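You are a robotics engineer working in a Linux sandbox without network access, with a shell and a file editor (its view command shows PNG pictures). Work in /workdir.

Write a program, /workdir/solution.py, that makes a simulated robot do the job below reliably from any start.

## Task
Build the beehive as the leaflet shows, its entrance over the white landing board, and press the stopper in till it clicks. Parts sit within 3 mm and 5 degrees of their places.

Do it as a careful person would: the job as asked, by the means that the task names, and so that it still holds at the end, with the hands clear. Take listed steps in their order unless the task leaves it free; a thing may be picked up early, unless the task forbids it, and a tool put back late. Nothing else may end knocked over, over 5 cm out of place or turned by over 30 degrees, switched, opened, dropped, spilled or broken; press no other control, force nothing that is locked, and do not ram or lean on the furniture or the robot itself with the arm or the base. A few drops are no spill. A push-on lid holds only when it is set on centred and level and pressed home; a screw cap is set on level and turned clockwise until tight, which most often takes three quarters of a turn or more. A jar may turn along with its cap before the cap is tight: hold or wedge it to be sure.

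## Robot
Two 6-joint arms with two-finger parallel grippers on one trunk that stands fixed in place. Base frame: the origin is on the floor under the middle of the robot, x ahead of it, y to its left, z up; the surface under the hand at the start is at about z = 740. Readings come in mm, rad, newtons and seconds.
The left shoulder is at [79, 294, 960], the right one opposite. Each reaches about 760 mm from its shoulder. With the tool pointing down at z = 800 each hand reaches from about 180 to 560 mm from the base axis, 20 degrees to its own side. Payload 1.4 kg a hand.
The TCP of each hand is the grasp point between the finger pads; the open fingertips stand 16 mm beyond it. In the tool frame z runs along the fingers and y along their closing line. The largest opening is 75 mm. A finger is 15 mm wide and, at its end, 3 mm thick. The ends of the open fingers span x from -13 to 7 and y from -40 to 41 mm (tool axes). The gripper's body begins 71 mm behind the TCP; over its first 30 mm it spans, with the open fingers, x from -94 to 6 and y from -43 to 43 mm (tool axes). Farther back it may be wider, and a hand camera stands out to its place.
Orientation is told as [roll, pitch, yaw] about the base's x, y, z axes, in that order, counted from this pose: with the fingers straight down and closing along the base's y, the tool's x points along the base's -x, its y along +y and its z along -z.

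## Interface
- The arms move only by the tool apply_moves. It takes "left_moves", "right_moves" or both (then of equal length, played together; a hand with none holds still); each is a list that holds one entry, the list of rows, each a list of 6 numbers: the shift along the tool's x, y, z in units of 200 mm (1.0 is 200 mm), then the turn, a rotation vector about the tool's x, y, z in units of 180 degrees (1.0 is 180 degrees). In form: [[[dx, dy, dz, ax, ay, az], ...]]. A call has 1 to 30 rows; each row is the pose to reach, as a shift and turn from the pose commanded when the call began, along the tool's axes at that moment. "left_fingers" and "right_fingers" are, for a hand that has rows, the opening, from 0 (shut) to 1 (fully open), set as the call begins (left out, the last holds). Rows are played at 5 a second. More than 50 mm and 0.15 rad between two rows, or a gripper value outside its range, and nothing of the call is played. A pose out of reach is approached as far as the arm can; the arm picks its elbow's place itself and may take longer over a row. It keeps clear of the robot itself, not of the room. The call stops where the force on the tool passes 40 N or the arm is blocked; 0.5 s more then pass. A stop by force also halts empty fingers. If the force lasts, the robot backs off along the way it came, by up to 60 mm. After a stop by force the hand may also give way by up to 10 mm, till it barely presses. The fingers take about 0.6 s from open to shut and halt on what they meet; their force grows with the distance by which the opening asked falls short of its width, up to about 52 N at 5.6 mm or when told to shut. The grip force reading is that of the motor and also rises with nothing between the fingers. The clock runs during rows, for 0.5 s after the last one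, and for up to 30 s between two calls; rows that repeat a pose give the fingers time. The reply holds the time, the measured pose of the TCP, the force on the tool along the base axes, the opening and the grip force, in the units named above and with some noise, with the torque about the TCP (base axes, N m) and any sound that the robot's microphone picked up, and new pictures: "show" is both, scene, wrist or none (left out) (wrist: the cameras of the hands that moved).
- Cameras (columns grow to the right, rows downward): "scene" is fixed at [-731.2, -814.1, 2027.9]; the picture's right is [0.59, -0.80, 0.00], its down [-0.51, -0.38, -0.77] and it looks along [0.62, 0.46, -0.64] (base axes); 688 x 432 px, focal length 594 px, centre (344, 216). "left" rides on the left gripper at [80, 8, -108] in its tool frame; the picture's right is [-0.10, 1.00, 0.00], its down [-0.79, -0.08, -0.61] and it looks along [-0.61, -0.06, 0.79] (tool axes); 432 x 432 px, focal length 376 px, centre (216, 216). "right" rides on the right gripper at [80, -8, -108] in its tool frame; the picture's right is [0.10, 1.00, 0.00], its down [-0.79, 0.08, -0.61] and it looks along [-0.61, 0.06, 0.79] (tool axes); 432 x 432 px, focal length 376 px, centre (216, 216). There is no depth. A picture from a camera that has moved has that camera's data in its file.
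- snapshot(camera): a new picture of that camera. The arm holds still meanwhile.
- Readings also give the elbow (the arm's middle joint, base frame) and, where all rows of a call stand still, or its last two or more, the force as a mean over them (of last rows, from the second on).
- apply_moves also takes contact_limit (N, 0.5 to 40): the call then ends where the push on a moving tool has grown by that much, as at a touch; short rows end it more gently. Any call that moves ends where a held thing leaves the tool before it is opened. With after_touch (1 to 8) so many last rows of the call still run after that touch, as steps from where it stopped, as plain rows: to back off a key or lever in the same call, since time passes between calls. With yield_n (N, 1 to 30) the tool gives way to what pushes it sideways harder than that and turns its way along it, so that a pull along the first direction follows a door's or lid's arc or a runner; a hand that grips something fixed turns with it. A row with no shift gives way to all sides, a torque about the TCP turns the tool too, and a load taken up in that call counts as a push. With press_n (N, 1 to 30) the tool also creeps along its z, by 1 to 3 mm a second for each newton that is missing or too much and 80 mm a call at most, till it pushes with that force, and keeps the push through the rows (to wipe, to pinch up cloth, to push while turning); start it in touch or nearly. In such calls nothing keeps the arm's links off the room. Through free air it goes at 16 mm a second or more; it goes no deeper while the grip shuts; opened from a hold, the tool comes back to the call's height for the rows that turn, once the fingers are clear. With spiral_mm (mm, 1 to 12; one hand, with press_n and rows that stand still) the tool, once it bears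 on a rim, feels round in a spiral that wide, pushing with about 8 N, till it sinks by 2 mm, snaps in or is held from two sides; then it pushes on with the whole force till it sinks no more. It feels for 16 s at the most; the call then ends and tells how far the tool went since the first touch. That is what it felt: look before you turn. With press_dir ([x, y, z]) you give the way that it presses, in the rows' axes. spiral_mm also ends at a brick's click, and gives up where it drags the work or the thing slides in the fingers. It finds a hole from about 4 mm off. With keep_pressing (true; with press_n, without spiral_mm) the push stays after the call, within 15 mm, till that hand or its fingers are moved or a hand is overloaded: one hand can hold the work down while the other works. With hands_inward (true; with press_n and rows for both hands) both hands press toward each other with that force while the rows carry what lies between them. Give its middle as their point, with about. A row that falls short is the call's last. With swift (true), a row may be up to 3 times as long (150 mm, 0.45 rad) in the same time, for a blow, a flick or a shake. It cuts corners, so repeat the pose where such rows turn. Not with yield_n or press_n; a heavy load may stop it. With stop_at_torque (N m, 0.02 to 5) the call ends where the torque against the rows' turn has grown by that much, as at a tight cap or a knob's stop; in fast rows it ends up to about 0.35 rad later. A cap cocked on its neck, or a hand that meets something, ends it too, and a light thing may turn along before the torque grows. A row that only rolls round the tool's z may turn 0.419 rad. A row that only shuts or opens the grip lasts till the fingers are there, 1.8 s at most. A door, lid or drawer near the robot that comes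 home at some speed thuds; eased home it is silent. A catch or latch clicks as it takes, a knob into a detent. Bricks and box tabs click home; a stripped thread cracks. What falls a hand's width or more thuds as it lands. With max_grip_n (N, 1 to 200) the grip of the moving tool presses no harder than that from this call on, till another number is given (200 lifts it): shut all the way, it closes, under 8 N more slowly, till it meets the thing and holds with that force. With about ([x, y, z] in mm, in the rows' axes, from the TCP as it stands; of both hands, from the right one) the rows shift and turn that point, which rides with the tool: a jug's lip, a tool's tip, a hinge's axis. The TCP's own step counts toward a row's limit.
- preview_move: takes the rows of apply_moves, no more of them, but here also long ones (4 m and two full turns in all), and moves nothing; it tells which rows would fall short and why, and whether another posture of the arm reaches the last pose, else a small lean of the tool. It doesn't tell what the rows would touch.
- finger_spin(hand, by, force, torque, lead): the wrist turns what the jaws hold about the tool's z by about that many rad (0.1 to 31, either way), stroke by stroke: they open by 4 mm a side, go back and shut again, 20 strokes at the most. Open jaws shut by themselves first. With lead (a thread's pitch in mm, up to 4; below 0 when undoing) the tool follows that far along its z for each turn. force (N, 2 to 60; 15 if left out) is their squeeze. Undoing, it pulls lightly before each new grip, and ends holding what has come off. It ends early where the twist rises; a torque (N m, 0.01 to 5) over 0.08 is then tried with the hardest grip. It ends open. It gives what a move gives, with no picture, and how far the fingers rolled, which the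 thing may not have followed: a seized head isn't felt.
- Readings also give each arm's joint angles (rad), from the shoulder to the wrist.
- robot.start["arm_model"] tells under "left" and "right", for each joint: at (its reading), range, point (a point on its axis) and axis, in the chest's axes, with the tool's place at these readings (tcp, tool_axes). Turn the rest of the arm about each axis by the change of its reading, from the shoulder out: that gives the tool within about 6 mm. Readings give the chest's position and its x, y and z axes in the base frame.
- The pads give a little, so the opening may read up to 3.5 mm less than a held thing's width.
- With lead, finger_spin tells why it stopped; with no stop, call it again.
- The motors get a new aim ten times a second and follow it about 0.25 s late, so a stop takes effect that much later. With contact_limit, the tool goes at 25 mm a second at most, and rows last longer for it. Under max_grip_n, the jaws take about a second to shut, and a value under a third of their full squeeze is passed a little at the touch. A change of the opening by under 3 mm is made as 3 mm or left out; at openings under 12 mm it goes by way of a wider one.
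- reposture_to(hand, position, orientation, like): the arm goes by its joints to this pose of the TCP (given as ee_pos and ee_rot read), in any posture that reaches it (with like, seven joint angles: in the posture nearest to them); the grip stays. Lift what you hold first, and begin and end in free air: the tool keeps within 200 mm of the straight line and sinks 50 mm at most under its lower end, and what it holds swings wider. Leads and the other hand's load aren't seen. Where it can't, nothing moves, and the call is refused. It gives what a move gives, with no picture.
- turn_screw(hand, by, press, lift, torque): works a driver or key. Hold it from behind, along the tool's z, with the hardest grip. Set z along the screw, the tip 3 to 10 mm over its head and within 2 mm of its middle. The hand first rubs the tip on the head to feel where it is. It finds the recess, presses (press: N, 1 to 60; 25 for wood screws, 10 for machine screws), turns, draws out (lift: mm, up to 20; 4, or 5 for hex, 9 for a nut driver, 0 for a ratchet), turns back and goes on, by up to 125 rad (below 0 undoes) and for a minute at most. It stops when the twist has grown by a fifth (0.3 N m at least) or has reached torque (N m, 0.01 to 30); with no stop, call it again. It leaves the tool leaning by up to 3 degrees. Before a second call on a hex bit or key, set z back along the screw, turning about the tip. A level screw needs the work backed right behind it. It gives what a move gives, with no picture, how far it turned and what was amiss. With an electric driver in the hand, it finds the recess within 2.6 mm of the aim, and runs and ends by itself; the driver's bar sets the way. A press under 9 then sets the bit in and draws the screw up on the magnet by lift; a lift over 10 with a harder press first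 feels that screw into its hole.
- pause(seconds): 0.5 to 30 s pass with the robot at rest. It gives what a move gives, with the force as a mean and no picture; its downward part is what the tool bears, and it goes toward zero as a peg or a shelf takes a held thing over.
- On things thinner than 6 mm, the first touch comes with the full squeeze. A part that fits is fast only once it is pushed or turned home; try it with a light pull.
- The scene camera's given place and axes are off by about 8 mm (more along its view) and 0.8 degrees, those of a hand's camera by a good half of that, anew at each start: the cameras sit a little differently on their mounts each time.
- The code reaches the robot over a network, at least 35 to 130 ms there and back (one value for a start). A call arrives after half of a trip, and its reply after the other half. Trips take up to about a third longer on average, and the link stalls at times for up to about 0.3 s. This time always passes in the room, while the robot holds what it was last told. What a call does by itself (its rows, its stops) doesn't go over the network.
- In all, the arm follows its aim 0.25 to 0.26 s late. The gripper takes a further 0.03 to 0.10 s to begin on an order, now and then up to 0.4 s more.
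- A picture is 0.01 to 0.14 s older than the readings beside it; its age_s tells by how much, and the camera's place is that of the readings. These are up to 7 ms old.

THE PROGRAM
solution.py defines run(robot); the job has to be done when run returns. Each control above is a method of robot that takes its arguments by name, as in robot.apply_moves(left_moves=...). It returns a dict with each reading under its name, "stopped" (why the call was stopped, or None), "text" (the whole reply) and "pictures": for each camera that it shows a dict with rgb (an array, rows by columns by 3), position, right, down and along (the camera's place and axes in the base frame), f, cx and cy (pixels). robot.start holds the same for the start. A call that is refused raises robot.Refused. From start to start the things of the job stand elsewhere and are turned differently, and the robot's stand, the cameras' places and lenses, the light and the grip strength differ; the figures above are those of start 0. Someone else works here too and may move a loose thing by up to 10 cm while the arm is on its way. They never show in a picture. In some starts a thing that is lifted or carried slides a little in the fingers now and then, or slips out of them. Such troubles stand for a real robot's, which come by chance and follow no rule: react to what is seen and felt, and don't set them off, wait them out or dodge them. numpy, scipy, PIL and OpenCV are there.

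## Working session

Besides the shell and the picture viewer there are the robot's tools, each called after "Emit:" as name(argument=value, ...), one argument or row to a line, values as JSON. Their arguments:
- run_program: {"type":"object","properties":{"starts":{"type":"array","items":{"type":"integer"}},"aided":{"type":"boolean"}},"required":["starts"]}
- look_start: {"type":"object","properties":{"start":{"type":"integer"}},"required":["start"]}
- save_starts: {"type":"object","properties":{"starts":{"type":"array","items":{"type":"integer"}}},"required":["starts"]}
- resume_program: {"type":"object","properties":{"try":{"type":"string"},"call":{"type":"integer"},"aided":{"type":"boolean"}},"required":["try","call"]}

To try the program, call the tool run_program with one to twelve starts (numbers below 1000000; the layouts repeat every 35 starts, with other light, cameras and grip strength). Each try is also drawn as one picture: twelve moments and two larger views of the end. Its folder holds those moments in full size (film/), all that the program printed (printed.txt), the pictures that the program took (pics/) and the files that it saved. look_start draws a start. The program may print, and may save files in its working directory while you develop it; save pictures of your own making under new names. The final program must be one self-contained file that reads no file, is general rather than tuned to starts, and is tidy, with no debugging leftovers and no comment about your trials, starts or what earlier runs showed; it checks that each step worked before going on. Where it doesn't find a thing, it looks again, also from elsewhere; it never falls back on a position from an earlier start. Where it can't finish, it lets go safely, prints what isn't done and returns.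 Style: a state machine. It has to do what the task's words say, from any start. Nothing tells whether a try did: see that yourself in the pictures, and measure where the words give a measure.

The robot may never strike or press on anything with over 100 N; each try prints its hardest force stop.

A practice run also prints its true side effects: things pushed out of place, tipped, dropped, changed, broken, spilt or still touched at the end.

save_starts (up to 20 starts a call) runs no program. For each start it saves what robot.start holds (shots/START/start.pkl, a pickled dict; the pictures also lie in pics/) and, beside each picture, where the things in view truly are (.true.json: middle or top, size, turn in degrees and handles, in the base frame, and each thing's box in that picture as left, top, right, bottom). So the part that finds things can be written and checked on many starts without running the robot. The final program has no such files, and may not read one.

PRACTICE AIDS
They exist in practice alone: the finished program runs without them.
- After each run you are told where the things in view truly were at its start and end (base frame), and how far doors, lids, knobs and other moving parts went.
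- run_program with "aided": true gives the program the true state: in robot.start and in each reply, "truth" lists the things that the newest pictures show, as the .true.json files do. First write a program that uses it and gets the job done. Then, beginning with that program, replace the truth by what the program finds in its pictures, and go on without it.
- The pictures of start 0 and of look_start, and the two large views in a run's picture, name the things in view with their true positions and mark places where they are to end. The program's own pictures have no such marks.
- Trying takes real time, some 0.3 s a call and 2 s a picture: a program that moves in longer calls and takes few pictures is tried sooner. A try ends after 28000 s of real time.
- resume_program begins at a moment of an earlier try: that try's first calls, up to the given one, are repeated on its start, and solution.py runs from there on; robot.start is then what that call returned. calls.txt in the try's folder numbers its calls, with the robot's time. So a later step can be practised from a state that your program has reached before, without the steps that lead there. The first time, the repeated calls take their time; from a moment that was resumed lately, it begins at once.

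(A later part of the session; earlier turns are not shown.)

```bash
cd /workdir/dev/src; cat a_geometry* b_models*
```

```text
"""Builds the beehive of the leaflet with two arms and their hand cameras.

Every part is found by its colour and measured by fitting its edges. One Kalman filter
holds the parts' poses together with the errors of the arms and of the camera mounts.
A state machine fetches the parts in the leaflet's order, lines each one up by sight,
sets it in and checks it. Lengths are in mm, angles in rad, poses are 4 x 4 matrices.
"""
import collections
import enum
import functools
import itertools
from dataclasses import dataclass

import cv2
import numpy as np
from scipy.linalg import block_diag
from scipy.spatial.transform import Rotation

# ---------------------------------------------------------------- geometry

X, Y, Z = 0, 1, 2
TABLE = 740.0
WORK_AREA = np.array([[130.0, -600.0], [900.0, 820.0]])
inv = np.linalg.inv
norm = np.linalg.norm
rad = np.radians


def turn(axis, angle):
    """Poses turned about a coordinate axis."""
    i, j = (axis + 1) % 3, (axis + 2) % 3
    pose = np.zeros(np.shape(angle) + (4, 4)) + np.eye(4)
    pose[..., i, i] = pose[..., j, j] = np.cos(angle)
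    pose[..., j, i] = np.sin(angle)
    pose[..., i, j] = -np.sin(angle)
    return pose


def shift(vector):
    """Poses shifted by vectors."""
    pose = np.zeros(np.shape(vector)[:-1] + (4, 4)) + np.eye(4)
    pose[..., :3, 3] = vector
    return pose


def lift(height):
    return shift([0, 0, height])


def as_pose(step):
    """The pose of a shift and a rotation vector."""
    pose = shift(step[:3])
    pose[:3, :3] = Rotation.from_rotvec(step[3:]).as_matrix()
    return pose


def as_step(pose):
    """The shift and rotation vector of poses."""
    return np.concatenate([pose[..., :3, 3], Rotation.from_matrix(pose[..., :3, :3]).as_rotvec()], -1)


def carry(pose, points):
    """Points moved by poses."""
    return points @ np.swapaxes(pose[..., :3, :3], -1, -2) + pose[..., None, :3, 3]


def adjoint(pose):
    """Takes small steps in a pose's own axes to steps in the base frame."""
    axes, place = pose[:3, :3], pose[:3, 3]
    return np.block([[axes, np.cross(place, axes.T).T], [np.zeros((3, 3)), axes]])


def unit(vectors):
    return vectors / (norm(vectors, axis=-1, keepdims=True) + 1e-12)


def heading(pose):
    return np.arctan2(pose[1, 0], pose[0, 0])


def lean(pose):
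    return np.arccos(np.clip(pose[2, 2], -1, 1))


def in_work_area(points):
    return np.all((points[..., :2] > WORK_AREA[0]) & (points[..., :2] < WORK_AREA[1]), axis=-1)


def cuboid(low, high):
    return np.array(list(itertools.product(*zip(low, high))), float)


# ---------------------------------------------------------------- kinematics

DOWN = turn(Y, np.pi)
JOINT_AXES = (Z, Y, Y, Y, X, Z)
LINKS = np.array([[20, 0, 0], [0, 0, 264], [245, 0, 60], [0, 0, -74], [0, 0, 0], [-44, 0, -166.3]])
LINK_MASSES = ((1, 1.5, (0, 0, 132)), (2, 1.0, (125, 0, 55)), (3, 0.45, (0, 0, -55)),
               (4, 0.4, (0, 0, 0)), (5, 0.7, (-5, 0, -80)))
UPPER_ARM, FOREARM = norm(LINKS[1]), norm(LINKS[2])
ELBOW_STRAIGHT = np.arctan2(60, 245) - np.pi / 2
JOINT_LOW = np.array([-2.0, -1.2, -1.12, -3.1, -1.53, -2.05])
JOINT_HIGH = np.array([2.0, 2.05, 1.48, -0.04, 1.53, 2.05])


def tool_pose(place, bearing, tilt):
    """The tool with its fingers tilted from straight down toward a bearing."""
    return shift(place) @ turn(Z, bearing) @ turn(Y, -tilt) @ DOWN


def chain(root, joints):
    """The frames of the six joints and, last, of the tool."""
    pose, frames = root, []
    for j, axis in enumerate(JOINT_AXES):
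        frames.append(pose @ turn(axis, joints[..., j]))
        pose = frames[-1] @ shift(LINKS[j])
    return frames + [pose @ DOWN]


def joint_twists(frames):
    """How each joint moves the tool, as steps in the base frame."""
    axes = np.array([frame[:3, axis] for frame, axis in zip(frames, JOINT_AXES)])
    points = np.array([frame[:3, 3] for frame in frames[:6]])
    return np.c_[np.cross(points, axes), axes].T


def gravity_torques(joints, masses):
    """The joints' torques from masses, each given by its frame in the chain, its kg and its centre."""
    frames = chain(np.eye(4), joints)
    torques = np.zeros(joints.shape)
    for link, mass, centre in masses:
        place = frames[link] @ np.r_[centre, 1]
        for j in range(1, min(link + 1, 6)):
            lever, axis = place - frames[j][..., 3], frames[j][..., JOINT_AXES[j]]
            torques[..., j] += 9.81e-3 * mass * (lever[..., X] * axis[..., Y] - lever[..., Y] * axis[..., X])
    return torques


def to_polar(joints):
    """Joint angles as swing, the wrist's radius and height, pitch, yaw and roll."""
    polar = np.array(joints, float)
    upper, fore = joints[..., 1], joints[..., 1] + joints[..., 2] - ELBOW_STRAIGHT
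    polar[..., 1] = UPPER_ARM * np.sin(upper) + FOREARM * np.sin(fore)
    polar[..., 2] = UPPER_ARM * np.cos(upper) + FOREARM * np.cos(fore)
    polar[..., 3] = joints[..., 1:4].sum(-1)
    return polar


def from_polar(polar):
    """The reverse of to_polar; out of reach, the arm comes out straight."""
    joints = np.array(polar, float)
    span = np.hypot(polar[..., 1], polar[..., 2])
    bend = np.arccos(np.clip((span ** 2 - UPPER_ARM ** 2 - FOREARM ** 2) / (2 * UPPER_ARM * FOREARM), -1, 1))
    joints[..., 1] = (np.arctan2(polar[..., 1], polar[..., 2])
                      - np.arctan2(FOREARM * np.sin(bend), UPPER_ARM + FOREARM * np.cos(bend)))
    joints[..., 2] = bend + ELBOW_STRAIGHT
    joints[..., 3] = polar[..., 3] - joints[..., 1] - joints[..., 2]
    return joints


def solve_joints(root, tool):
    """The joint angles that put the tool at these poses."""
    flange = inv(root) @ tool @ DOWN @ shift(-LINKS[5])
    wrist = flange[..., :3, 3]
    swing = np.arctan2(wrist[..., Y], wrist[..., X])
    rest = turn(Z, -swing) @ flange
    pitch = np.arctan2(rest[..., 0, 2], rest[..., 2, 2])
    return from_polar(np.stack([
        swing,
        np.hypot(wrist[..., X], wrist[..., Y]) - LINKS[0, X] - LINKS[3, Z] * np.sin(pitch),
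        wrist[..., Z] - LINKS[3, Z] * np.cos(pitch),
        pitch,
        np.arcsin(np.clip(-rest[..., 1, 2], -1, 1)),
        np.arctan2(rest[..., 1, 0], rest[..., 1, 1])], -1))


def joint_margin(joints):
    """How far the joints are from their nearest limit."""
    return np.minimum(joints - JOINT_LOW, JOINT_HIGH - joints).min(-1)


# ---------------------------------------------------------------- shapes

AXES = np.eye(3)


class Shape:
    """The solids of a thing and points along its edges, in its own frame."""

    def __init__(self):
        self.boxes, self.rods, self.hulls, self.trim = np.zeros((0, 2, 3)), [], [], []
        self.points, self.tangents, self.edges = np.zeros((0, 3)), np.zeros((0, 3)), np.zeros(0, int)

    def edge(self, points, tangents):
        self.edges = np.r_[self.edges, np.full(len(points), len(self.points))]
        self.tangents = np.vstack([self.tangents, np.broadcast_to(tangents, points.shape)])
        self.points = np.vstack([self.points, points])
        return self

    def wires(self, low, high):
        for a, b in itertools.combinations(cuboid(low, high), 2):
            if np.count_nonzero(b - a) == 1:
                count = int(1.9 * norm(b - a) ** 0.5) - 2
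                self.edge(np.linspace(a, b, max(count, 1) + 2)[1:-1], unit(b - a))
        return self

    def ring(self, centre, radius, axis=Z):
        angle = np.linspace(0, 2 * np.pi, 4 * int(3 + radius / 3), endpoint=False)[:, None]
        u, v = AXES[(axis + 1) % 3], AXES[(axis + 2) % 3]
        points = centre + radius * (np.cos(angle) * u + np.sin(angle) * v)
        for arc in np.split(np.c_[points, np.cos(angle) * v - np.sin(angle) * u], 4):
            self.edge(arc[:, :3], arc[:, 3:])
        return self

    def solid(self, low, high, painted=True):
        self.boxes = np.vstack([self.boxes, [[low, high]]])
        (self.hulls if painted else self.trim).append(cuboid(low, high))
        return self

    def box(self, low, high, painted=True):
        return self.solid(low, high, painted).wires(low, high)

    def rod(self, foot, radius, length, axis=Z, painted=True):
        foot = np.array(foot, float)
        self.rods.append((foot, radius, length, axis))
        rim = Shape().ring(foot, radius, axis).points
        (self.hulls if painted else self.trim).append(np.vstack([rim, rim + length * AXES[axis]]))
        return self

    def bounds(self):
        return np.array([self.points.min(0), self.points.max(0)])

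    def radius(self):
        return norm(self.points, axis=1).max()

    def solids(self):
        return self.hulls + self.trim

    def outline(self, eye):
        """Edge points, their directions and edge numbers, with the flanks of round solids."""
        points, tangents, edges = [self.points], [self.tangents], [self.edges]
        for foot, radius, length, axis in self.rods:
            toward = (eye - foot) * (1 - AXES[axis])
            cosine = min(radius / (norm(toward) + 1e-9), 1)
            along = np.linspace(0, length, int(length / 4) + 4)[1:-1, None] * AXES[axis]
            for side in (-1, 1):
                out = cosine * unit(toward) + side * np.sqrt(1 - cosine ** 2) * np.cross(AXES[axis], unit(toward))
                edges.append(np.full(len(along), sum(map(len, points))))
                points.append(foot + radius * out + along)
                tangents.append(np.tile(AXES[axis], (len(along), 1)))
        return np.vstack(points), np.vstack(tangents), np.concatenate(edges)

    def hides(self, eye, points, inset):
        """Which points the solids, shrunk by an inset, hide from the eye."""
        rays = points - eye + 1e-7
        near, far = ((self.boxes[:, k, None] + sign * inset - eye) / rays for k, sign in ((0, 1), (1, -1)))
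        spans = list(zip(np.minimum(near, far).max(2), np.maximum(near, far).min(2)))
        for foot, radius, length, axis in self.rods:
            start, flat = (eye - foot) * (1 - AXES[axis]), rays * (1 - AXES[axis])
            a, b = (flat ** 2).sum(1), flat @ start
            root = np.sqrt(np.maximum(b * b - a * (start @ start - (radius - inset) ** 2), 0))
            ends = (foot[axis] + np.array([[inset], [length - inset]]) - eye[axis]) / rays[:, axis]
            spans.append((np.maximum((-b - root) / a, ends.min(0)), np.minimum((root - b) / a, ends.max(0))))
        return np.any([(enter < leave) & (enter < 1) & (leave > 0) for enter, leave in spans], axis=0)

    def distance(self, points):
        """From points to the nearest solid; below zero inside one."""
        gaps = [np.maximum(low - points, points - high) for low, high in self.boxes]
        for foot, radius, length, axis in self.rods:
            along = (points - foot)[:, axis]
            gaps.append(np.c_[norm((points - foot) * (1 - AXES[axis]), axis=1) - radius,
                              np.maximum(-along, along - length)])
        return np.min([norm(np.maximum(gap, 0), axis=1) + np.minimum(gap.max(1), 0) for gap in gaps], axis=0)


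def pegged(shape, height):
    for corner in (-60, 60):
        shape.rod((corner, corner, height), 4, 8, painted=False)
    return shape


def hive_box(height):
    outer, inner, foot, top = 69.85, 50.15, 0.3, height - 0.35
    shape = Shape().wires((-outer, -outer, foot), (outer, outer, top)).wires((-inner, -inner, foot), (inner, inner, top))
    for near, far in ((-outer, -inner), (inner, outer)):
        shape.solid((near, -outer, foot), (far, outer, top)).solid((-outer, near, foot), (outer, far, top))
    return pegged(shape, top)


def peg_spots(height):
    return [np.array([(c, c, height + 3), (c * 0.7, c, height), (c, c * 0.7, height)]) for c in (-60, 60)]


def hole_spots(y):
    return [np.array([(0, y, 25), (-14, y, 33), (14, y, 33)])]


# ---------------------------------------------------------------- the kit

@dataclass(eq=False)
class Kind:
    """A kind of thing. Its frame has z up from its underside and the hive's front toward -y."""
    name: str
    colour: str
    shape: Shape
    turns: int = 1          # equal positions in one turn about z; 0 if it is round
    spots: tuple = ()       # marks that tell its quarter turns apart: a point and two beside it
    holds: tuple = ()       # where to take it: the fingertips' place, their bearing, its width, a penalty
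    depth: float = 0.0      # how far it travels into its seat
    entry: tuple = (0, 0, -1)
    mass: float = 0.01      # kg
    back: tuple = None      # where a fingertip can push it home
    core: tuple = None      # the middle of a part that topples easily
    rests: tuple = (0,)     # the turns about x, in degrees, in which it can lie
    leans: tuple = ()       # turns from which it falls into one of these

    def spins(self):
        return turn(Z, np.linspace(0, 2 * np.pi, self.turns or 24, endpoint=False))

    def stance(self, degrees, axis=0.0):
        """Its pose on the level of the origin, with its middle over it, when tipped about a level axis."""
        pose = turn(Z, axis) @ turn(X, rad(degrees)) @ turn(Z, -axis) @ shift(-self.shape.bounds().mean(0))
        return lift(self.shape.points[:, Z].min() - carry(pose, self.shape.points)[:, Z].min()) @ pose


def both_ways(place, bearing, width, penalty=0.0):
    return [(place, bearing, width, penalty), (place, bearing + np.pi, width, penalty)]


FLOOR = Kind("hive floor", "dark",
             pegged(Shape().box((-83.8, -83.8, 0.3), (83.8, 83.8, 27.7)), 27.7)
             .box((-30.1, -114.3, 16), (30.1, -83.8, 25.8), False),
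             spots=peg_spots(28) + [np.array([(0, -102, 25), (-55, -108, 25), (55, -108, 25)])])
NEST = Kind("yellow nest box", "yellow",
            hive_box(50).box((-50.15, -49.9, 34.2), (-43.2, 49.9, 41.2), False)
            .box((43.2, -49.9, 34.2), (50.15, 49.9, 41.2), False)
            .ring((0, -69.85, 24.5), 7.5, Y).ring((0, -50.15, 24.5), 7.5, Y),
            spots=peg_spots(50) + hole_spots(-70) + hole_spots(-50), depth=9, mass=0.29,
            holds=both_ways((0, 60, 24), 0, 20) + both_ways((0, -60, 24), 0, 20, 0.3))
BROOD = Kind("green brood box", "green", hive_box(50), turns=2, spots=peg_spots(50), depth=9, mass=0.29,
             holds=both_ways((0, 60, 24), 0, 20) + both_ways((60, 0, 24), np.pi / 2, 20))
HONEY = Kind("blue honey box", "blue",
             hive_box(36).box((-50.15, -37.9, 0.4), (50.15, 37.9, 5.3), False)
             .rod((-24, 0, 5.3), 18.8, 6.5, painted=False).ring((-24, 0, 11.8), 18.8).ring((-24, 0, 11.8), 14.85)
             .rod((24, 0, 5.3), 18.8, 6.5, painted=False).ring((24, 0, 11.8), 18.8).ring((24, 0, 11.8), 14.85),
             turns=2, spots=peg_spots(36), depth=9, mass=0.23,
             holds=both_ways((0, 60, 10), 0, 20) + both_ways((60, 0, 15), np.pi / 2, 20, 0.3))
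ROOF = Kind("red hive roof", "red",
            Shape().box((-75.8, -75.8, 0.4), (75.8, 75.8, 17.9)).ring((0, 0, 17.8), 8.3)
            .box((-54.85, -59.5, 17.9), (-37.5, 59.5, 35.5)).box((37.5, -59.5, 17.9), (54.85, 59.5, 35.5)),
            turns=2, depth=9, mass=0.27, holds=both_ways((46, 0, 20), np.pi / 2, 18))
DIVIDER = Kind("brood divider", "pale",
               Shape().box((-48.7, -48.7, 0.3), (48.7, 48.7, 6)).box((-6.75, -31.4, 6), (6.75, 31.4, 23.7))
               .ring((-26, 0, 6), 13.9).ring((26, 0, 6), 13.9),
               turns=2, depth=8, mass=0.04, holds=[((0, 0, 8.5), np.pi / 2, 14, 0), ((0, 0, 8.5), 0, 63, 2.5)])
SPOUT = Kind("entrance spout", "brown",
             Shape().box((-12.8, -19.7, 0.4), (12.8, -0.3, 25.5)).ring((0, -19.7, 13), 4, Y)
             .rod((0, -0.3, 13), 6.9, 17.9, Y).ring((0, 17.6, 13), 6.8, Y),
             depth=18, entry=(0, 1, 0), back=(0, -20, 17), core=(0, -10, 13), rests=(0, 90), leans=(12, 25),
             holds=(both_ways((0, -11, 5), np.pi / 2, 26) + [((0, -16, 10), np.pi / 2, 26, 0.4)]
                    + both_ways((0, -1, 4), 0, 38, 1.5)))
CUP = Kind("feeder cup", "orange",
           Shape().rod((0, 0, 0.3), 13.95, 26.4).ring((0, 0, 0.3), 13.9).ring((0, 0, 26.7), 14).ring((0, 0, 26.7), 11),
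           turns=0, depth=6.5, core=(0, 0, 13.5), rests=(0, 90, 180), leans=(12, 25, 105, 120),
           holds=[((0, 0, 9.5), 0, 28, 0)])
STOPPER = Kind("vent stopper", "pale",
               Shape().rod((0, 0, 11.1), 13, 14.8).rod((0, 0, 0.1), 7.6, 11)
               .ring((0, 0, 25.9), 12.9).ring((0, 0, 11.1), 12.9).ring((0, 0, 0.1), 6.8),
               turns=0, depth=11, back=(0, 0, 26), core=(0, 0, 18.5), rests=(0, 90, 180), leans=(8, 15, 105, 120),
               holds=[((0, 0, 13.5), 0, 26, 0)])
HOLDER = Kind("stopper holder", "dark", Shape().box((-24, -24, 0), (24, 24, 16)).ring((0, 0, 16), 9.2), turns=4)
JAR = Kind("honey jar", "orange",
           Shape().rod((0, 0, 4), 29.5, 86).ring((0, 0, 4), 28).ring((0, 0, 80), 30).ring((0, 0, 90), 30), turns=0)
LEAFLET = Kind("leaflet", "white", Shape().box((-210, 0, 0), (210, 20, 297)))
LEAFLET_LEAN = rad(27)

# The leaflet's order: each part, the part that takes it, and its seat in that part's frame.
ASSEMBLY = ((NEST, FLOOR, (0, 0, 28)), (SPOUT, NEST, (0, -70, 11.7)), (DIVIDER, NEST, (0, 0, 41.5)),
            (BROOD, NEST, (0, 0, 50)), (HONEY, BROOD, (0, 0, 50)), (CUP, HONEY, (-24, 0, 5.4)),
            (CUP, HONEY, (24, 0, 5.4)), (ROOF, HONEY, (0, 0, 36)), (STOPPER, ROOF, (0, 0, 7)))

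# The robot's own base plate, trunk and shoulders.
TRUNK = (Shape().box((-50, -440, 770), (163, 440, 859)).box((-60, -60, 770), (60, 60, 1500))
         .rod((70, 300, 845), 56, 185).rod((70, -300, 845), 56, 185))

# Cuts through a finger: height along the tool, front, back, thickness.
FINGER = ((16, -5, 7, 2), (-10, -27, 7, 6.3), (-32, -50, 7, 15.5), (-52, -92, 7, 23), (-61, -94, 7, 23))
CAMERA_CORNERS = ((87, -96), (101, -114), (72, -137), (58, -119))
PAD = np.array([-1.0, 0.0, 8.0])
FINGERTIP = np.array([5.0, 2.2, 14.4])


def finger_solids(opening, side):
    cuts = [np.array([(x, side * (opening / 2 + y), z) for x in (front, back) for y in (0, thick)])
            for z, front, back, thick in FINGER]
    return [np.vstack(pair) for pair in zip(cuts, cuts[1:])]


def hand_solids(opening):
    """Convex pieces of the gripper in the tool frame: fingers, then carriers and rail."""
    half = max(opening / 2 + 23, 36)
    return (finger_solids(opening, -1) + finger_solids(opening, 1)
            + [cuboid((-94, -half, -71), (7, half, -61)), cuboid((-94, -43, -101), (7, 43, -71))])


# Balls round the gripper's motor, the camera and its stick: centre in the tool frame, radius.
HAND_BALLS = np.array([(-44, 0, -112, 36), (-44, 0, -145, 36), (80, 0, -116, 18), (45, 0, -128, 17), (10, 0, -130, 20)])


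def arm_spheres(frames):
    """Centres and radii of balls that cover an arm from its shoulder to the back of its hand."""
    places = [frame[..., None, :3, 3] for frame in frames]
    balls = [(places[1] + np.linspace(0, 1, 6)[:, None] * (places[2] - places[1]), 48),
             (carry(frames[2], np.linspace((55, 0, 60), LINKS[2], 5)), 42), (places[4], 42)]
    return (np.concatenate([centres for centres, _ in balls] + [carry(frames[6], HAND_BALLS[:, :3])], -2),
            np.concatenate([np.full(centres.shape[-2], radius) for centres, radius in balls] + [HAND_BALLS[:, 3]]))


def hand_points(opening):
    """Points over the gripper in the tool frame, with the room to keep round each."""
    cuts, points = np.array(FINGER[::-1], float), []
    for z in (16, 10, 3, -4, -12, -21, -32, -46, -61):
        front, back, thick = (np.interp(z, cuts[:, 0], cuts[:, k]) for k in (1, 2, 3))
        points += [(x, side * (opening / 2 + y), z, 1 + max(-z, 0) / 12)
                   for x in np.linspace(front, back, 2 + int((back - front) / 20))
                   for y in (0, thick) for side in (-1, 1)]
    half = max(opening / 2 + 23, 43)
    points += [(x, y, z, 7) for x in np.linspace(-94, 7, 5) for y in np.linspace(-half, half, 5) for z in (-71, -98)]
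    points += [(x, y, z, 4) for x, z in CAMERA_CORNERS for y in (-20, 0, 20)]
    return np.array(points)
```

```bash
cd /workdir/dev/src; cat c_belief* d_arm* e_vision*
```

```text
# ---------------------------------------------------------------- estimation

WORLD = None


class Belief:
    """A Kalman filter over bodies that hang on one another and on the arms."""

    def __init__(self):
        self.cov = np.zeros((0, 0))
        self.members = []

    def enrol(self, member, spread):
        first = len(self.cov)
        self.cov = block_diag(self.cov, np.diag(np.square(spread)))
        self.members.append(member)
        return slice(first, len(self.cov))

    def relative(self, frame, body):
        """How errors of the state show in a body's pose as seen from another."""
        twists = np.zeros((6, len(self.cov)))
        for member, sign in ((body, 1), (frame, -1)):
            while member is not None:
                twists[:, member.slot] += sign * member.twists()
                member = member.parent
        return adjoint(inv(body.pose)) @ twists

    def doubt(self, frame, body):
        slope = self.relative(frame, body)
        return slope @ self.cov @ slope.T

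    def absorb(self, frame, body, seen, info, pull):
        """Take in a body's pose as seen from a frame, with the normal equations of its fit."""
        total = np.zeros(len(self.cov))
        for _ in range(3):
            slope = self.relative(frame, body)
            gap = as_step(inv(body.pose) @ (seen if frame is WORLD else frame.pose @ seen))
            gain = self.cov @ slope.T @ inv(np.eye(6) + info @ slope @ self.cov @ slope.T)
            step = gain @ (info @ (gap + slope @ total) + pull) - total
            for member in self.members:
                member.nudge(step[member.slot])
            total += step
        self.cov -= gain @ info @ slope @ self.cov
        self.cov = (self.cov + self.cov.T) / 2

    def rehang(self, body, parent):
        """Let a body ride on another parent, keeping what is known of it."""
        change = np.eye(len(self.cov))
        change[body.slot] = self.relative(parent, body)
        self.cov = change @ self.cov @ change.T
        body.local = body.pose if parent is None else inv(parent.pose) @ body.pose
        body.parent = parent

    def reframe(self, body, offset):
        """Move a body's frame by an exact offset."""
        change = np.eye(len(self.cov))
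        change[body.slot, body.slot] = adjoint(inv(offset))
        self.cov = change @ self.cov @ change.T
        body.local = body.local @ offset

    def loosen(self, body, spread, frame=None):
        """Add doubt to a body's pose: of steps of a frame fixed to it, or else along the base's axes."""
        slope = adjoint(inv(body.pose) @ (shift(body.pose[:3, 3]) if frame is None else frame))
        self.cov[body.slot, body.slot] += slope @ np.diag(np.square(spread)) @ slope.T

    def restart(self, body, pose, spread):
        """Forget what was known of a body and put it at a pose."""
        self.cov[body.slot] = self.cov[:, body.slot] = 0
        body.parent, body.local = WORLD, pose
        self.loosen(body, spread)

    def fade(self, states, kept, spread):
        """Let some states partly forget their value."""
        self.cov[states] *= kept
        self.cov[:, states] *= kept
        self.cov[states, states] += (1 - kept ** 2) * np.diag(np.square(spread))


class Body:
    """A rigid thing whose pose is estimated relative to a parent."""

    def __init__(self, belief, parent, local, spread):
        self.parent, self.local = parent, local
        self.slot = belief.enrol(self, spread)

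    @property
    def pose(self):
        return self.local if self.parent is None else self.parent.pose @ self.local

    def twists(self):
        return adjoint(self.pose)

    def nudge(self, step):
        self.local = self.local @ as_pose(step)


# ---------------------------------------------------------------- arms

FULL_OPENING = 75.0
STAND_SAG, STAND_SPREAD = -0.008, [20, 4, 6, 0.006, 0.006, 0]
OFFSET_SPREAD = [0.008, 0.006, 0.008, 0.05, 0.028, 0.035]
FLEX, FLEX_SPREAD = [0, 0.0005, 0.0035, 0.018, 0.04, 0], [0, 0.0008, 0.0015, 0.005, 0.03, 0]
PLAY_SPREAD = [0.0015, 0.0012, 0.001, 0.001, 0.001, 0.002]
DRIFT_SPREAD = [0.0012, 0.001, 0.0015, 0.0025, 0.0025, 0.0025]
STIFFNESS = np.array([80, 80, 80, 10, 10, 10]) * 1e3
FRICTION = np.array([0.005, 0.004, 0.011, 0.010, 0.009, 0.008])
FRICTION_PER_LOAD = np.array([0, 0.001, 0, 0, 0, 0])
SLACK = np.array([0, -0.003, -0.003, -0.001, 0, 0])
SWAY = np.array([1, 1, -1, 1, 1, -1])
ROW_SHIFT, ROW_TURN, MOST_ROWS = 44.0, 0.135, 28


def camera_pose(shot):
    pose = shift(shot["position"])
    pose[:3, :3] = Rotation.from_matrix(np.c_[shot["right"], shot["down"], shot["along"]]).as_matrix()
    return pose


class Arm:
    """One arm: where it truly is, and how to move its soft, sticking joints exactly."""

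    def __init__(self, robot, side, belief):
        self.robot, self.side, self.belief = robot, side, belief
        self.hand = 1 if side == "left" else -1
        self.root = shift([60, 300 * self.hand, 960])
        self.parent = Body(belief, None, self.root @ turn(Y, STAND_SAG), STAND_SPREAD)
        self.errors = np.outer([0, 1, 0, 0], FLEX)
        self.slot = belief.enrol(self, OFFSET_SPREAD + FLEX_SPREAD + PLAY_SPREAD + DRIFT_SPREAD)
        self.motors = None
        self.sense = np.zeros(6)
        self.slack = SLACK.copy()
        self.load = None
        self.clicked = False
        self.read(robot.start)
        self.aim = self.motors.copy()
        self.command = chain(self.root, self.aim)[-1]
        mount = inv(self.command) @ camera_pose(robot.start["pictures"][side])
        self.camera = Body(belief, self, mount, [4, 4, 4.5, 0.007, 0.007, 0.007])
        belief.absorb(WORLD, self, self.command, np.diag([1 / 9, 1 / 36, 1 / 9, 0, 0, 0]), np.zeros(6))

    def read(self, reply):
        """Take the joint angles from a reply, sharpened by its reading of the tool's pose."""
        angle, flip = reply[self.side + "_joint angles"], -self.hand
        motors = np.array([flip * angle[0], angle[1], angle[3] - np.pi / 2, angle[4] - np.pi / 2,
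                           -flip * (angle[5] - np.pi / 2), -flip * angle[6]])
        tool = shift(reply[self.side + "_ee_pos"])
        tool[:3, :3] = Rotation.from_euler("xyz", reply[self.side + "_ee_rot"]).as_matrix() @ DOWN[:3, :3]
        frames = chain(self.root, motors)
        weight = np.array([0.006] * 3 + [1.0] * 3)
        slope = weight[:, None] * adjoint(inv(frames[-1])) @ joint_twists(frames)
        motors += np.linalg.solve(slope.T @ slope + np.eye(6), slope.T @ (weight * as_step(inv(frames[-1]) @ tool)))
        self.reply, self.opening = reply, max(reply[self.side + "_grip_width"], 0.0)
        self.clicked |= any(sound in str(reply.get("heard")) for sound in ("click", "snap"))
        self.arrive(motors)

    def arrive(self, motors):
        if self.motors is not None:
            kept = np.exp(-0.03 - norm(motors - self.motors) / 0.8)
            self.errors[3] *= kept
            self.belief.fade(slice(self.slot.stop - 6, self.slot.stop), kept, DRIFT_SPREAD)
        self.motors = motors
        self.causes = np.array([np.ones(6), self.torques(motors), self.sense, np.ones(6)])
        self.nudge(np.zeros(24))

    def nudge(self, step):
        self.errors += step.reshape(4, 6)
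        self.joints = self.motors + (self.errors * self.causes).sum(0)
        self.frames = chain(self.parent.pose, self.joints)
        self.pose = self.frames[-1]

    def twists(self):
        return (joint_twists(self.frames)[:, None] * self.causes).reshape(6, 24)

    def to_motors(self, joints):
        """The readings at which the joints truly have these angles."""
        offset, flex, play, drift = self.errors
        return joints - offset - flex * self.torques(joints) - play * self.sense - drift

    def solve(self, tool):
        return solve_joints(self.parent.pose, tool)

    def margin(self, joints):
        return np.minimum(joint_margin(joints), joint_margin(joints - self.errors[0]))

    def within_limits(self, joints):
        return np.clip(joints, JOINT_LOW + 0.025 + self.errors[0], JOINT_HIGH - 0.025 + self.errors[0])

    def payload(self):
        if self.load is None:
            return ()
        return ((6, self.load.kind.mass, carry(self.load.local, self.load.shape.bounds()).mean(0)),)

    def torques(self, joints):
        return gravity_torques(joints, LINK_MASSES + self.payload())

    def friction(self, motors):
        return FRICTION + FRICTION_PER_LOAD * np.abs(self.torques(motors))

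    def lead(self, motors):
        """How far the aims have to lie off for the soft joints to rest at these angles."""
        return self.slack - 1e3 * gravity_torques(motors, self.payload()) / STIFFNESS

    def effort(self, aims):
        """The steps between aims, as shares of the longest row."""
        poses = chain(self.root, aims)[-1]
        steps = as_step(inv(poses[:-1]) @ poses[1:])
        return np.maximum(norm(steps[:, :3], axis=1) / ROW_SHIFT, norm(steps[:, 3:], axis=1) / ROW_TURN)

    def play(self, aims, opening=None, show=False, **options):
        """Send joint aims, one row each. Tells whether they were played to the end."""
        corners = np.vstack([self.aim, aims])
        pieces = np.ceil(self.effort(corners) - 0.07).clip(1).astype(int)
        poses = chain(self.root, np.vstack([np.linspace(a, b, count + 1)[1:]
                                            for a, b, count in zip(corners, corners[1:], pieces)]))[-1]
        if opening is not None:
            options[self.side + "_fingers"] = float(np.clip(opening / FULL_OPENING, 0, 1))
        while len(poses):
            rows = as_step(inv(self.command) @ poses[:MOST_ROWS]) / np.repeat([200, np.pi], 3)
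            count = int(np.argmax(np.r_[norm(rows[:, 3:], axis=1) > 0.8, True]))
            options[self.side + "_moves"] = [rows[:count].tolist()]
            try:
                self.read(self.robot.apply_moves(show="wrist" if show and count == len(poses) else "none", **options))
            except self.robot.Refused:
                self.aim = solve_joints(self.root, self.command)
                return False
            self.command, poses = poses[count - 1], poses[count:]
            if self.reply["stopped"] or "out of reach" in self.reply["text"]:
                self.resume()
                return False
        self.aim = aims[-1]
        return True

    def resume(self):
        """After a call that was cut short, the command lies about where the arm stands."""
        self.aim, self.sense, self.slack = self.motors.copy(), np.zeros(6), SLACK.copy()
        self.command = chain(self.root, self.aim)[-1]

    def follow(self, path, pace=1.0, **options):
        """Move along a close-spaced path of true joint angles, leading each joint by its friction."""
        motors = self.to_motors(np.asarray(path))
        senses = []
        for step in np.diff(motors, axis=0, prepend=[self.motors]):
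            self.sense = np.clip(self.sense + step / 0.003, -1, 1)
            senses.append(self.sense)
        aims = np.vstack([self.aim, motors + self.lead(motors) + self.friction(motors) * senses])
        clock = np.r_[0, np.cumsum(self.effort(aims) / pace + 1e-6)]
        speed = np.minimum(np.arange(1, int(clock[-1]) + 3) / 2, 1)
        speed = np.minimum(speed, speed[::-1])
        times = np.cumsum(speed) / speed.sum() * clock[-1]
        return self.play(np.array([np.interp(times, clock, aim) for aim in aims.T]).T, **options)

    def give(self, joints, force):
        """How far the aims have to lie off for the fingertips to push with a force."""
        frames = chain(self.root, joints)
        twists = joint_twists(frames)
        return force @ (twists[:3] + np.cross(twists[3:].T, (frames[-1] @ shift(PAD))[:3, 3]).T) / STIFFNESS

    def sway(self, path, strengths, pushes=np.zeros(3), **options):
        """Follow a short path, pushing with given forces, each joint rocked so that none sticks."""
        motors = self.to_motors(np.asarray(path))
        motors = motors + self.give(self.joints, pushes)
        rocking = np.outer(np.asarray(strengths) * (-1) ** np.arange(len(strengths)), SWAY) * self.friction(motors)
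        self.sense = np.zeros(6)
        return self.play(motors + self.lead(motors) + rocking, **options)

    def settle(self, joints, **options):
        """Come to rest exactly at true joint angles close by."""
        done = self.sway([joints] * 9, [2.0, 2.0, 1.7, 1.5, 1.3, 1.1, 0.9, 0.6, 0], **options)
        if done:
            miss = np.clip(self.to_motors(joints) - self.motors, -0.025, 0.025)
            self.slack += 0.8 * miss - 0.55 * np.clip(miss, -0.6 * FRICTION, 0.6 * FRICTION)
        return done

    def rest(self):
        """Aim where the arm stands, so that a stop of the other arm leaves its command as it is."""
        self.play([self.motors])

    def set_fingers(self, opening, **options):
        return self.play([self.aim] * 5, opening=opening, **options)


# ---------------------------------------------------------------- vision

# Colours against the table's: middle and spread of the logarithms of red / green,
# green / blue and brightness.
COLOURS = {
    "yellow": ((0.08, 0.65, 0.1), (0.2, 0.3, 0.9)),
    "green": ((-0.62, 0.17, -0.5), (0.28, 0.25, 1.2)),
    "blue": ((-0.55, -0.72, -0.4), (0.3, 0.3, 1.2)),
    "red": ((0.87, -0.13, -0.3), (0.28, 0.22, 1.0)),
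    "orange": ((0.4, 0.66, -0.4), (0.22, 0.34, 0.9)),
    "brown": ((0.3, 0.05, -0.7), (0.15, 0.2, 0.8)),
    "dark": ((0.15, -0.08, -1.1), (0.13, 0.19, 0.8)),
    "pale": ((0.11, 0.14, -0.1), (0.095, 0.11, 0.55)),
    "white": ((-0.18, -0.32, 0.2), (0.16, 0.17, 0.45)),
}


def log_colour(rgb):
    red, green, blue = np.moveaxis(np.log(rgb + 8.0), -1, 0)
    return np.stack([red - green, green - blue, np.maximum(np.maximum(red, green), blue)], -1)


def contrast(change):
    """The size of relative changes in red, green and blue; those of hue count double."""
    grey = change.mean(-1, keepdims=True)
    return np.sqrt(grey[..., 0] ** 2 + 4 * ((change - grey) ** 2).sum(-1))


def as_grain(along):
    """The grain that edges of these directions leave in a picture."""
    return np.c_[along[:, Y] ** 2 - along[:, X] ** 2, -2 * along[:, X] * along[:, Y]]


@dataclass
class Sighting:
    """A shape fitted to a picture: its pose before the camera, and the fit's normal equations."""
    pose: np.ndarray
    quality: float = 0.0
    count: int = 0
    info: np.ndarray = None
    pull: np.ndarray = None


class Picture:
    """A hand camera's picture, and the fitting of shapes to it. Poses are in the camera's frame."""

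    def __init__(self, shot):
        self.rgb = cv2.GaussianBlur(shot["rgb"].astype(np.float32), (0, 0), 0.7)
        self.focal, self.centre = shot["f"], np.array([shot["cx"], shot["cy"]]) - 0.5
        self.size = np.array(self.rgb.shape[1::-1])
        self.blocked = np.zeros(self.rgb.shape[:2], bool)
        self.tint = log_colour(cv2.GaussianBlur(self.rgb, (0, 0), 0.8))

    def grain(self):
        """The direction of the edge at each pixel, as the cosine and sine of twice its angle."""
        dx, dy = (cv2.Sobel(np.log(self.rgb + 12), -1, k, 1 - k) / 4 for k in (1, 0))
        field = np.stack([contrast(dx) ** 2 - contrast(dy) ** 2,
                          (contrast(dx + dy) ** 2 - contrast(dx - dy) ** 2) / 2], -1)
        field /= norm(field, axis=-1, keepdims=True) + 0.1 ** 2
        return cv2.GaussianBlur(field * ~self.blocked[..., None], (0, 0), 1.5)

    def paint(self, colour, table):
        """How well each pixel agrees with a colour, from 0 to 1."""
        middle, spread = COLOURS[colour]
        tint = self.tint - table
        if colour == "pale":
            bare = np.float32((norm(tint[..., :2], axis=-1) < 0.15) & ~self.blocked)[..., None]
            near = cv2.blur(np.dstack([tint * bare, bare]), (121, 121))
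            tint = cv2.GaussianBlur(np.float32(tint - near[..., :3] / (near[..., 3:] + 0.1)), (0, 0), 2)
        return np.float32(np.exp(-0.7 * (((tint - middle) / spread) ** 2).sum(-1) ** 2))

    def stands_out(self, spot, pose):
        """Evidence, for or against, that the first of three points differs from the other two."""
        pixels = self.project(carry(pose, spot))
        centre, *beside = np.log(self.sample(self.rgb, pixels[None])[0] + 12)
        size = abs(np.linalg.det(pixels[1:] - pixels[0])) / 2
        return np.clip(contrast(centre - beside).min() - 0.27, -0.2, 0.2) * 5 * np.clip(size / 120 - 0.2, 0, 1)

    def project(self, points):
        return points[..., :2] / np.maximum(points[..., 2:], 1) * self.focal + self.centre

    def rays(self, pixels):
        return np.concatenate([(pixels - self.centre) / self.focal, np.ones(pixels.shape[:-1] + (1,))], -1)

    def sample(self, image, pixels):
        return cv2.remap(image, pixels.astype(np.float32), None, cv2.INTER_LINEAR, borderMode=cv2.BORDER_REPLICATE)

    def silhouette(self, solids, pose, corner=(0, 0), size=None):
        """How much of each pixel convex solids cover."""
        cover = np.zeros(tuple(self.size if size is None else size)[::-1], np.uint8)
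        for solid in solids:
            points = carry(pose, solid)
            if points[:, Z].min() > 5:
                pixels = np.clip(self.project(points) - corner, -4000, 4000)
                cv2.fillConvexPoly(cover, cv2.convexHull(np.int32(pixels * 16)), 255, cv2.LINE_8, 4)
        return cover.astype(np.float32) / 255

    def block(self, solids, pose, border):
        disc = cv2.getStructuringElement(cv2.MORPH_ELLIPSE, (2 * border + 1,) * 2)
        self.blocked |= cv2.dilate(self.silhouette(solids, pose), disc) > 0

    def shows(self, points, others):
        """Which points lie in the picture with nothing known in front of them."""
        pixels = self.project(points)
        shown = (points[:, Z] > 15) & (pixels > 3).all(1) & (pixels < self.size - 4).all(1)
        shown[shown] = ~self.blocked[tuple(np.int32(pixels[shown] + 0.5).T[::-1])]
        for shape, pose in others:
            if shown.any():
                back = inv(pose)
                shown[shown] = ~shape.hides(back[:3, 3], carry(back, points[shown]), -0.4)
        return shown

    def outline(self, shape, pose, others=None):
        """A shape's edge points that face the camera; with others, only those in plain view."""
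        eye = inv(pose)[:3, 3]
        points, tangents, edges = shape.outline(eye)
        keep = ~shape.hides(eye, points, 0.25)
        if others is not None:
            keep[keep] = self.shows(carry(pose, points[keep]), others)
        points, pixels = points[keep], self.project(carry(pose, points[keep]))
        along = unit(self.project(carry(pose, points + 0.1 * tangents[keep])) - pixels)
        return points, pixels, along, edges[keep]

    def find_edges(self, pixels, along, blur):
        """For each expected edge point, the likeliest edge across from it and how strong that is."""
        across = along[:, ::-1] * [-1, 1]
        offsets = np.arange(-np.ceil(2.5 * blur) - 1.5, np.ceil(2.5 * blur) + 1.6, 0.5)
        scan = pixels[:, None] + offsets[:, None] * across[:, None]
        profile = np.mean([self.sample(self.rgb, scan + k * along[:, None]) for k in (-1.5, 0, 1.5)], axis=0) + 12
        rise, level, offsets = profile[:, 4:] - profile[:, :-4], (profile[:, 4:] + profile[:, :-4]) / 2, offsets[2:-2]
        strength = contrast(rise / level)
        inner, rows = strength[:, 1:-1], np.arange(len(pixels))
        merit = ((inner >= strength[:, :-2]) & (inner > strength[:, 2:])) * inner / (inner + 0.15)
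        merit *= np.exp(-0.5 * (offsets[1:-1] / blur) ** 2)
        best = merit.argmax(1) + 1
        weight = np.clip((strength[rows, best] - 0.03) / 0.15, 0, 1) * (merit.max(1) > 0)
        hue = rise[rows, best] / level[rows, best]
        slope = (rise * ((4 * hue - 11 / 3 * hue.mean(1, keepdims=True)) / level[rows, best])[:, None]).sum(2)
        for _ in range(2):
            best = np.clip(best + np.argmax([slope[rows, best + k] for k in (-1, 0, 1)], 0) - 1, 1, len(offsets) - 2)
        a, b, c = (slope[rows, best + k] for k in (-1, 0, 1))
        offset = offsets[best] + 0.5 * np.clip(0.5 * (a - c) / np.minimum(a - 2 * b + c, -1e-9), -1, 1)
        return pixels + offset[:, None] * across, across, weight

    def slopes(self, pose, points, across):
        """How points move across the picture as their pose changes."""
        seen = carry(pose, points)
        slope = np.c_[across, -(across * seen[:, :2]).sum(1) / seen[:, Z]] * self.focal / seen[:, Z:] @ pose[:3, :3]
        return np.c_[slope, np.cross(points, slope)]

    def fit(self, shape, pose, doubt, others=(), widest=8):
        """Draw a shape onto the picture's edges, starting from a pose with the given covariance."""
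        start, prior = inv(pose), inv(doubt)
        for blur in [b for b in (8, 6, 4, 3, 2, 1.5, 1.2) if b <= widest]:
            points, pixels, along, edges = self.outline(shape, pose, others)
            if len(points) < 10:
                return Sighting(pose)
            found, across, strength = self.find_edges(pixels, along, blur)
            for _ in range(3):
                miss = ((found - self.project(carry(pose, points))) * across).sum(1)
                slope, noise = self.slopes(pose, points, across), max(blur / 2, 0.7)
                weight = strength / (1 + (miss / noise) ** 2) ** 2
                bias = 0.2 ** 2 + (0.25 * self.focal / carry(pose, points)[:, Z]) ** 2
                weight /= 0.5 * noise ** 2 + bias * np.bincount(edges, weight)[edges]
                info, pull = slope.T @ (weight[:, None] * slope), slope.T @ (weight * miss)
                step = np.linalg.solve(info + prior, pull - prior @ as_step(start @ pose))
                pose = pose @ as_pose(step)
        quality = (strength * np.exp(-0.5 * miss ** 2 / (0.5 + 1.5 * bias))).mean()
        return Sighting(pose, quality, len(points), info, pull - info @ step)

    def match(self, shape, pose, reach, paint=None):
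        """The shift in the picture that best lays a shape on like edges and on its paint."""
        _, pixels, along, _ = self.outline(shape, pose)
        inside = (pixels > -reach).all(1) & (pixels < self.size + reach).all(1)
        if inside.sum() < 10:
            return np.zeros(2), -1.0
        pixels, along = np.int32(np.round(pixels[inside])), along[inside]
        corner, size = pixels.min(0), np.ptp(pixels, axis=0) + 1
        stencil = np.zeros((size[1], size[0], 3), np.float32)
        stencil[tuple((pixels - corner).T[::-1])] = np.c_[as_grain(along), np.zeros(len(along))] / len(along)
        layers = np.dstack([self.grain, np.zeros_like(self.blocked) if paint is None else 2 * paint - 1])
        layers = np.float32(layers * ~self.blocked[..., None])
        if paint is not None:
            cover = self.silhouette(shape.hulls, pose, corner, size)
            stencil[..., 2] = 0.5 * cover / (cover.sum() + 1)
        window = cv2.warpAffine(layers, np.c_[np.eye(2), reach - corner], tuple(map(int, size + 2 * reach)))
        _, score, _, best = cv2.minMaxLoc(cv2.matchTemplate(window, stencil, cv2.TM_CCORR))
        return np.array(best) - reach, score

    def rank(self, shape, pose, trials):
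        """How well a shape lies on like edges in each of many poses near a given one."""
        points, _, along, _ = self.outline(shape, pose)
        grain = cv2.remap(self.grain, np.float32(self.project(carry(trials, points))), None, cv2.INTER_LINEAR)
        return (grain * as_grain(along)).sum((1, 2))

    def shifted(self, pose, point, doubt, change):
        """The likeliest pose in which a point lies so many pixels aside and, if given, so much deeper."""
        def seen(step):
            place = carry(pose @ as_pose(step), point[None])[0]
            return np.r_[self.project(place), place[Z]][:len(change)]

        step = np.zeros(6)
        wanted = seen(step) + change
        for _ in range(2):
            slope = np.array([seen(step + 1e-4 * axis) - seen(step) for axis in np.eye(6)]).T / 1e-4
            step = doubt @ slope.T @ np.linalg.solve(slope @ doubt @ slope.T + 0.1 * np.eye(len(change)),
                                                     wanted - seen(step) + slope @ step)
        return pose @ as_pose(step)


def find_fingertips(pictures, count):
    """The tips of the dark fingers, from pictures with the same opening and differing backgrounds."""
    light = np.max([picture.rgb.max(2) for picture in pictures], axis=0)
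    _, labels = cv2.connectedComponents(cv2.morphologyEx(np.uint8(light < 105), cv2.MORPH_OPEN, np.ones((3, 3))))
    hand = np.isin(labels, labels[-120:]) & (labels > 0)
    hand[-1] = True
    tips = []
    for columns in np.array_split(np.arange(hand.shape[1]), count):
        rows, at = np.nonzero(hand[:, columns])
        top = rows < rows.min() + 5
        tips.append([columns[at[top]].mean(), rows.min() - 0.5])
    return np.array(tips)
```

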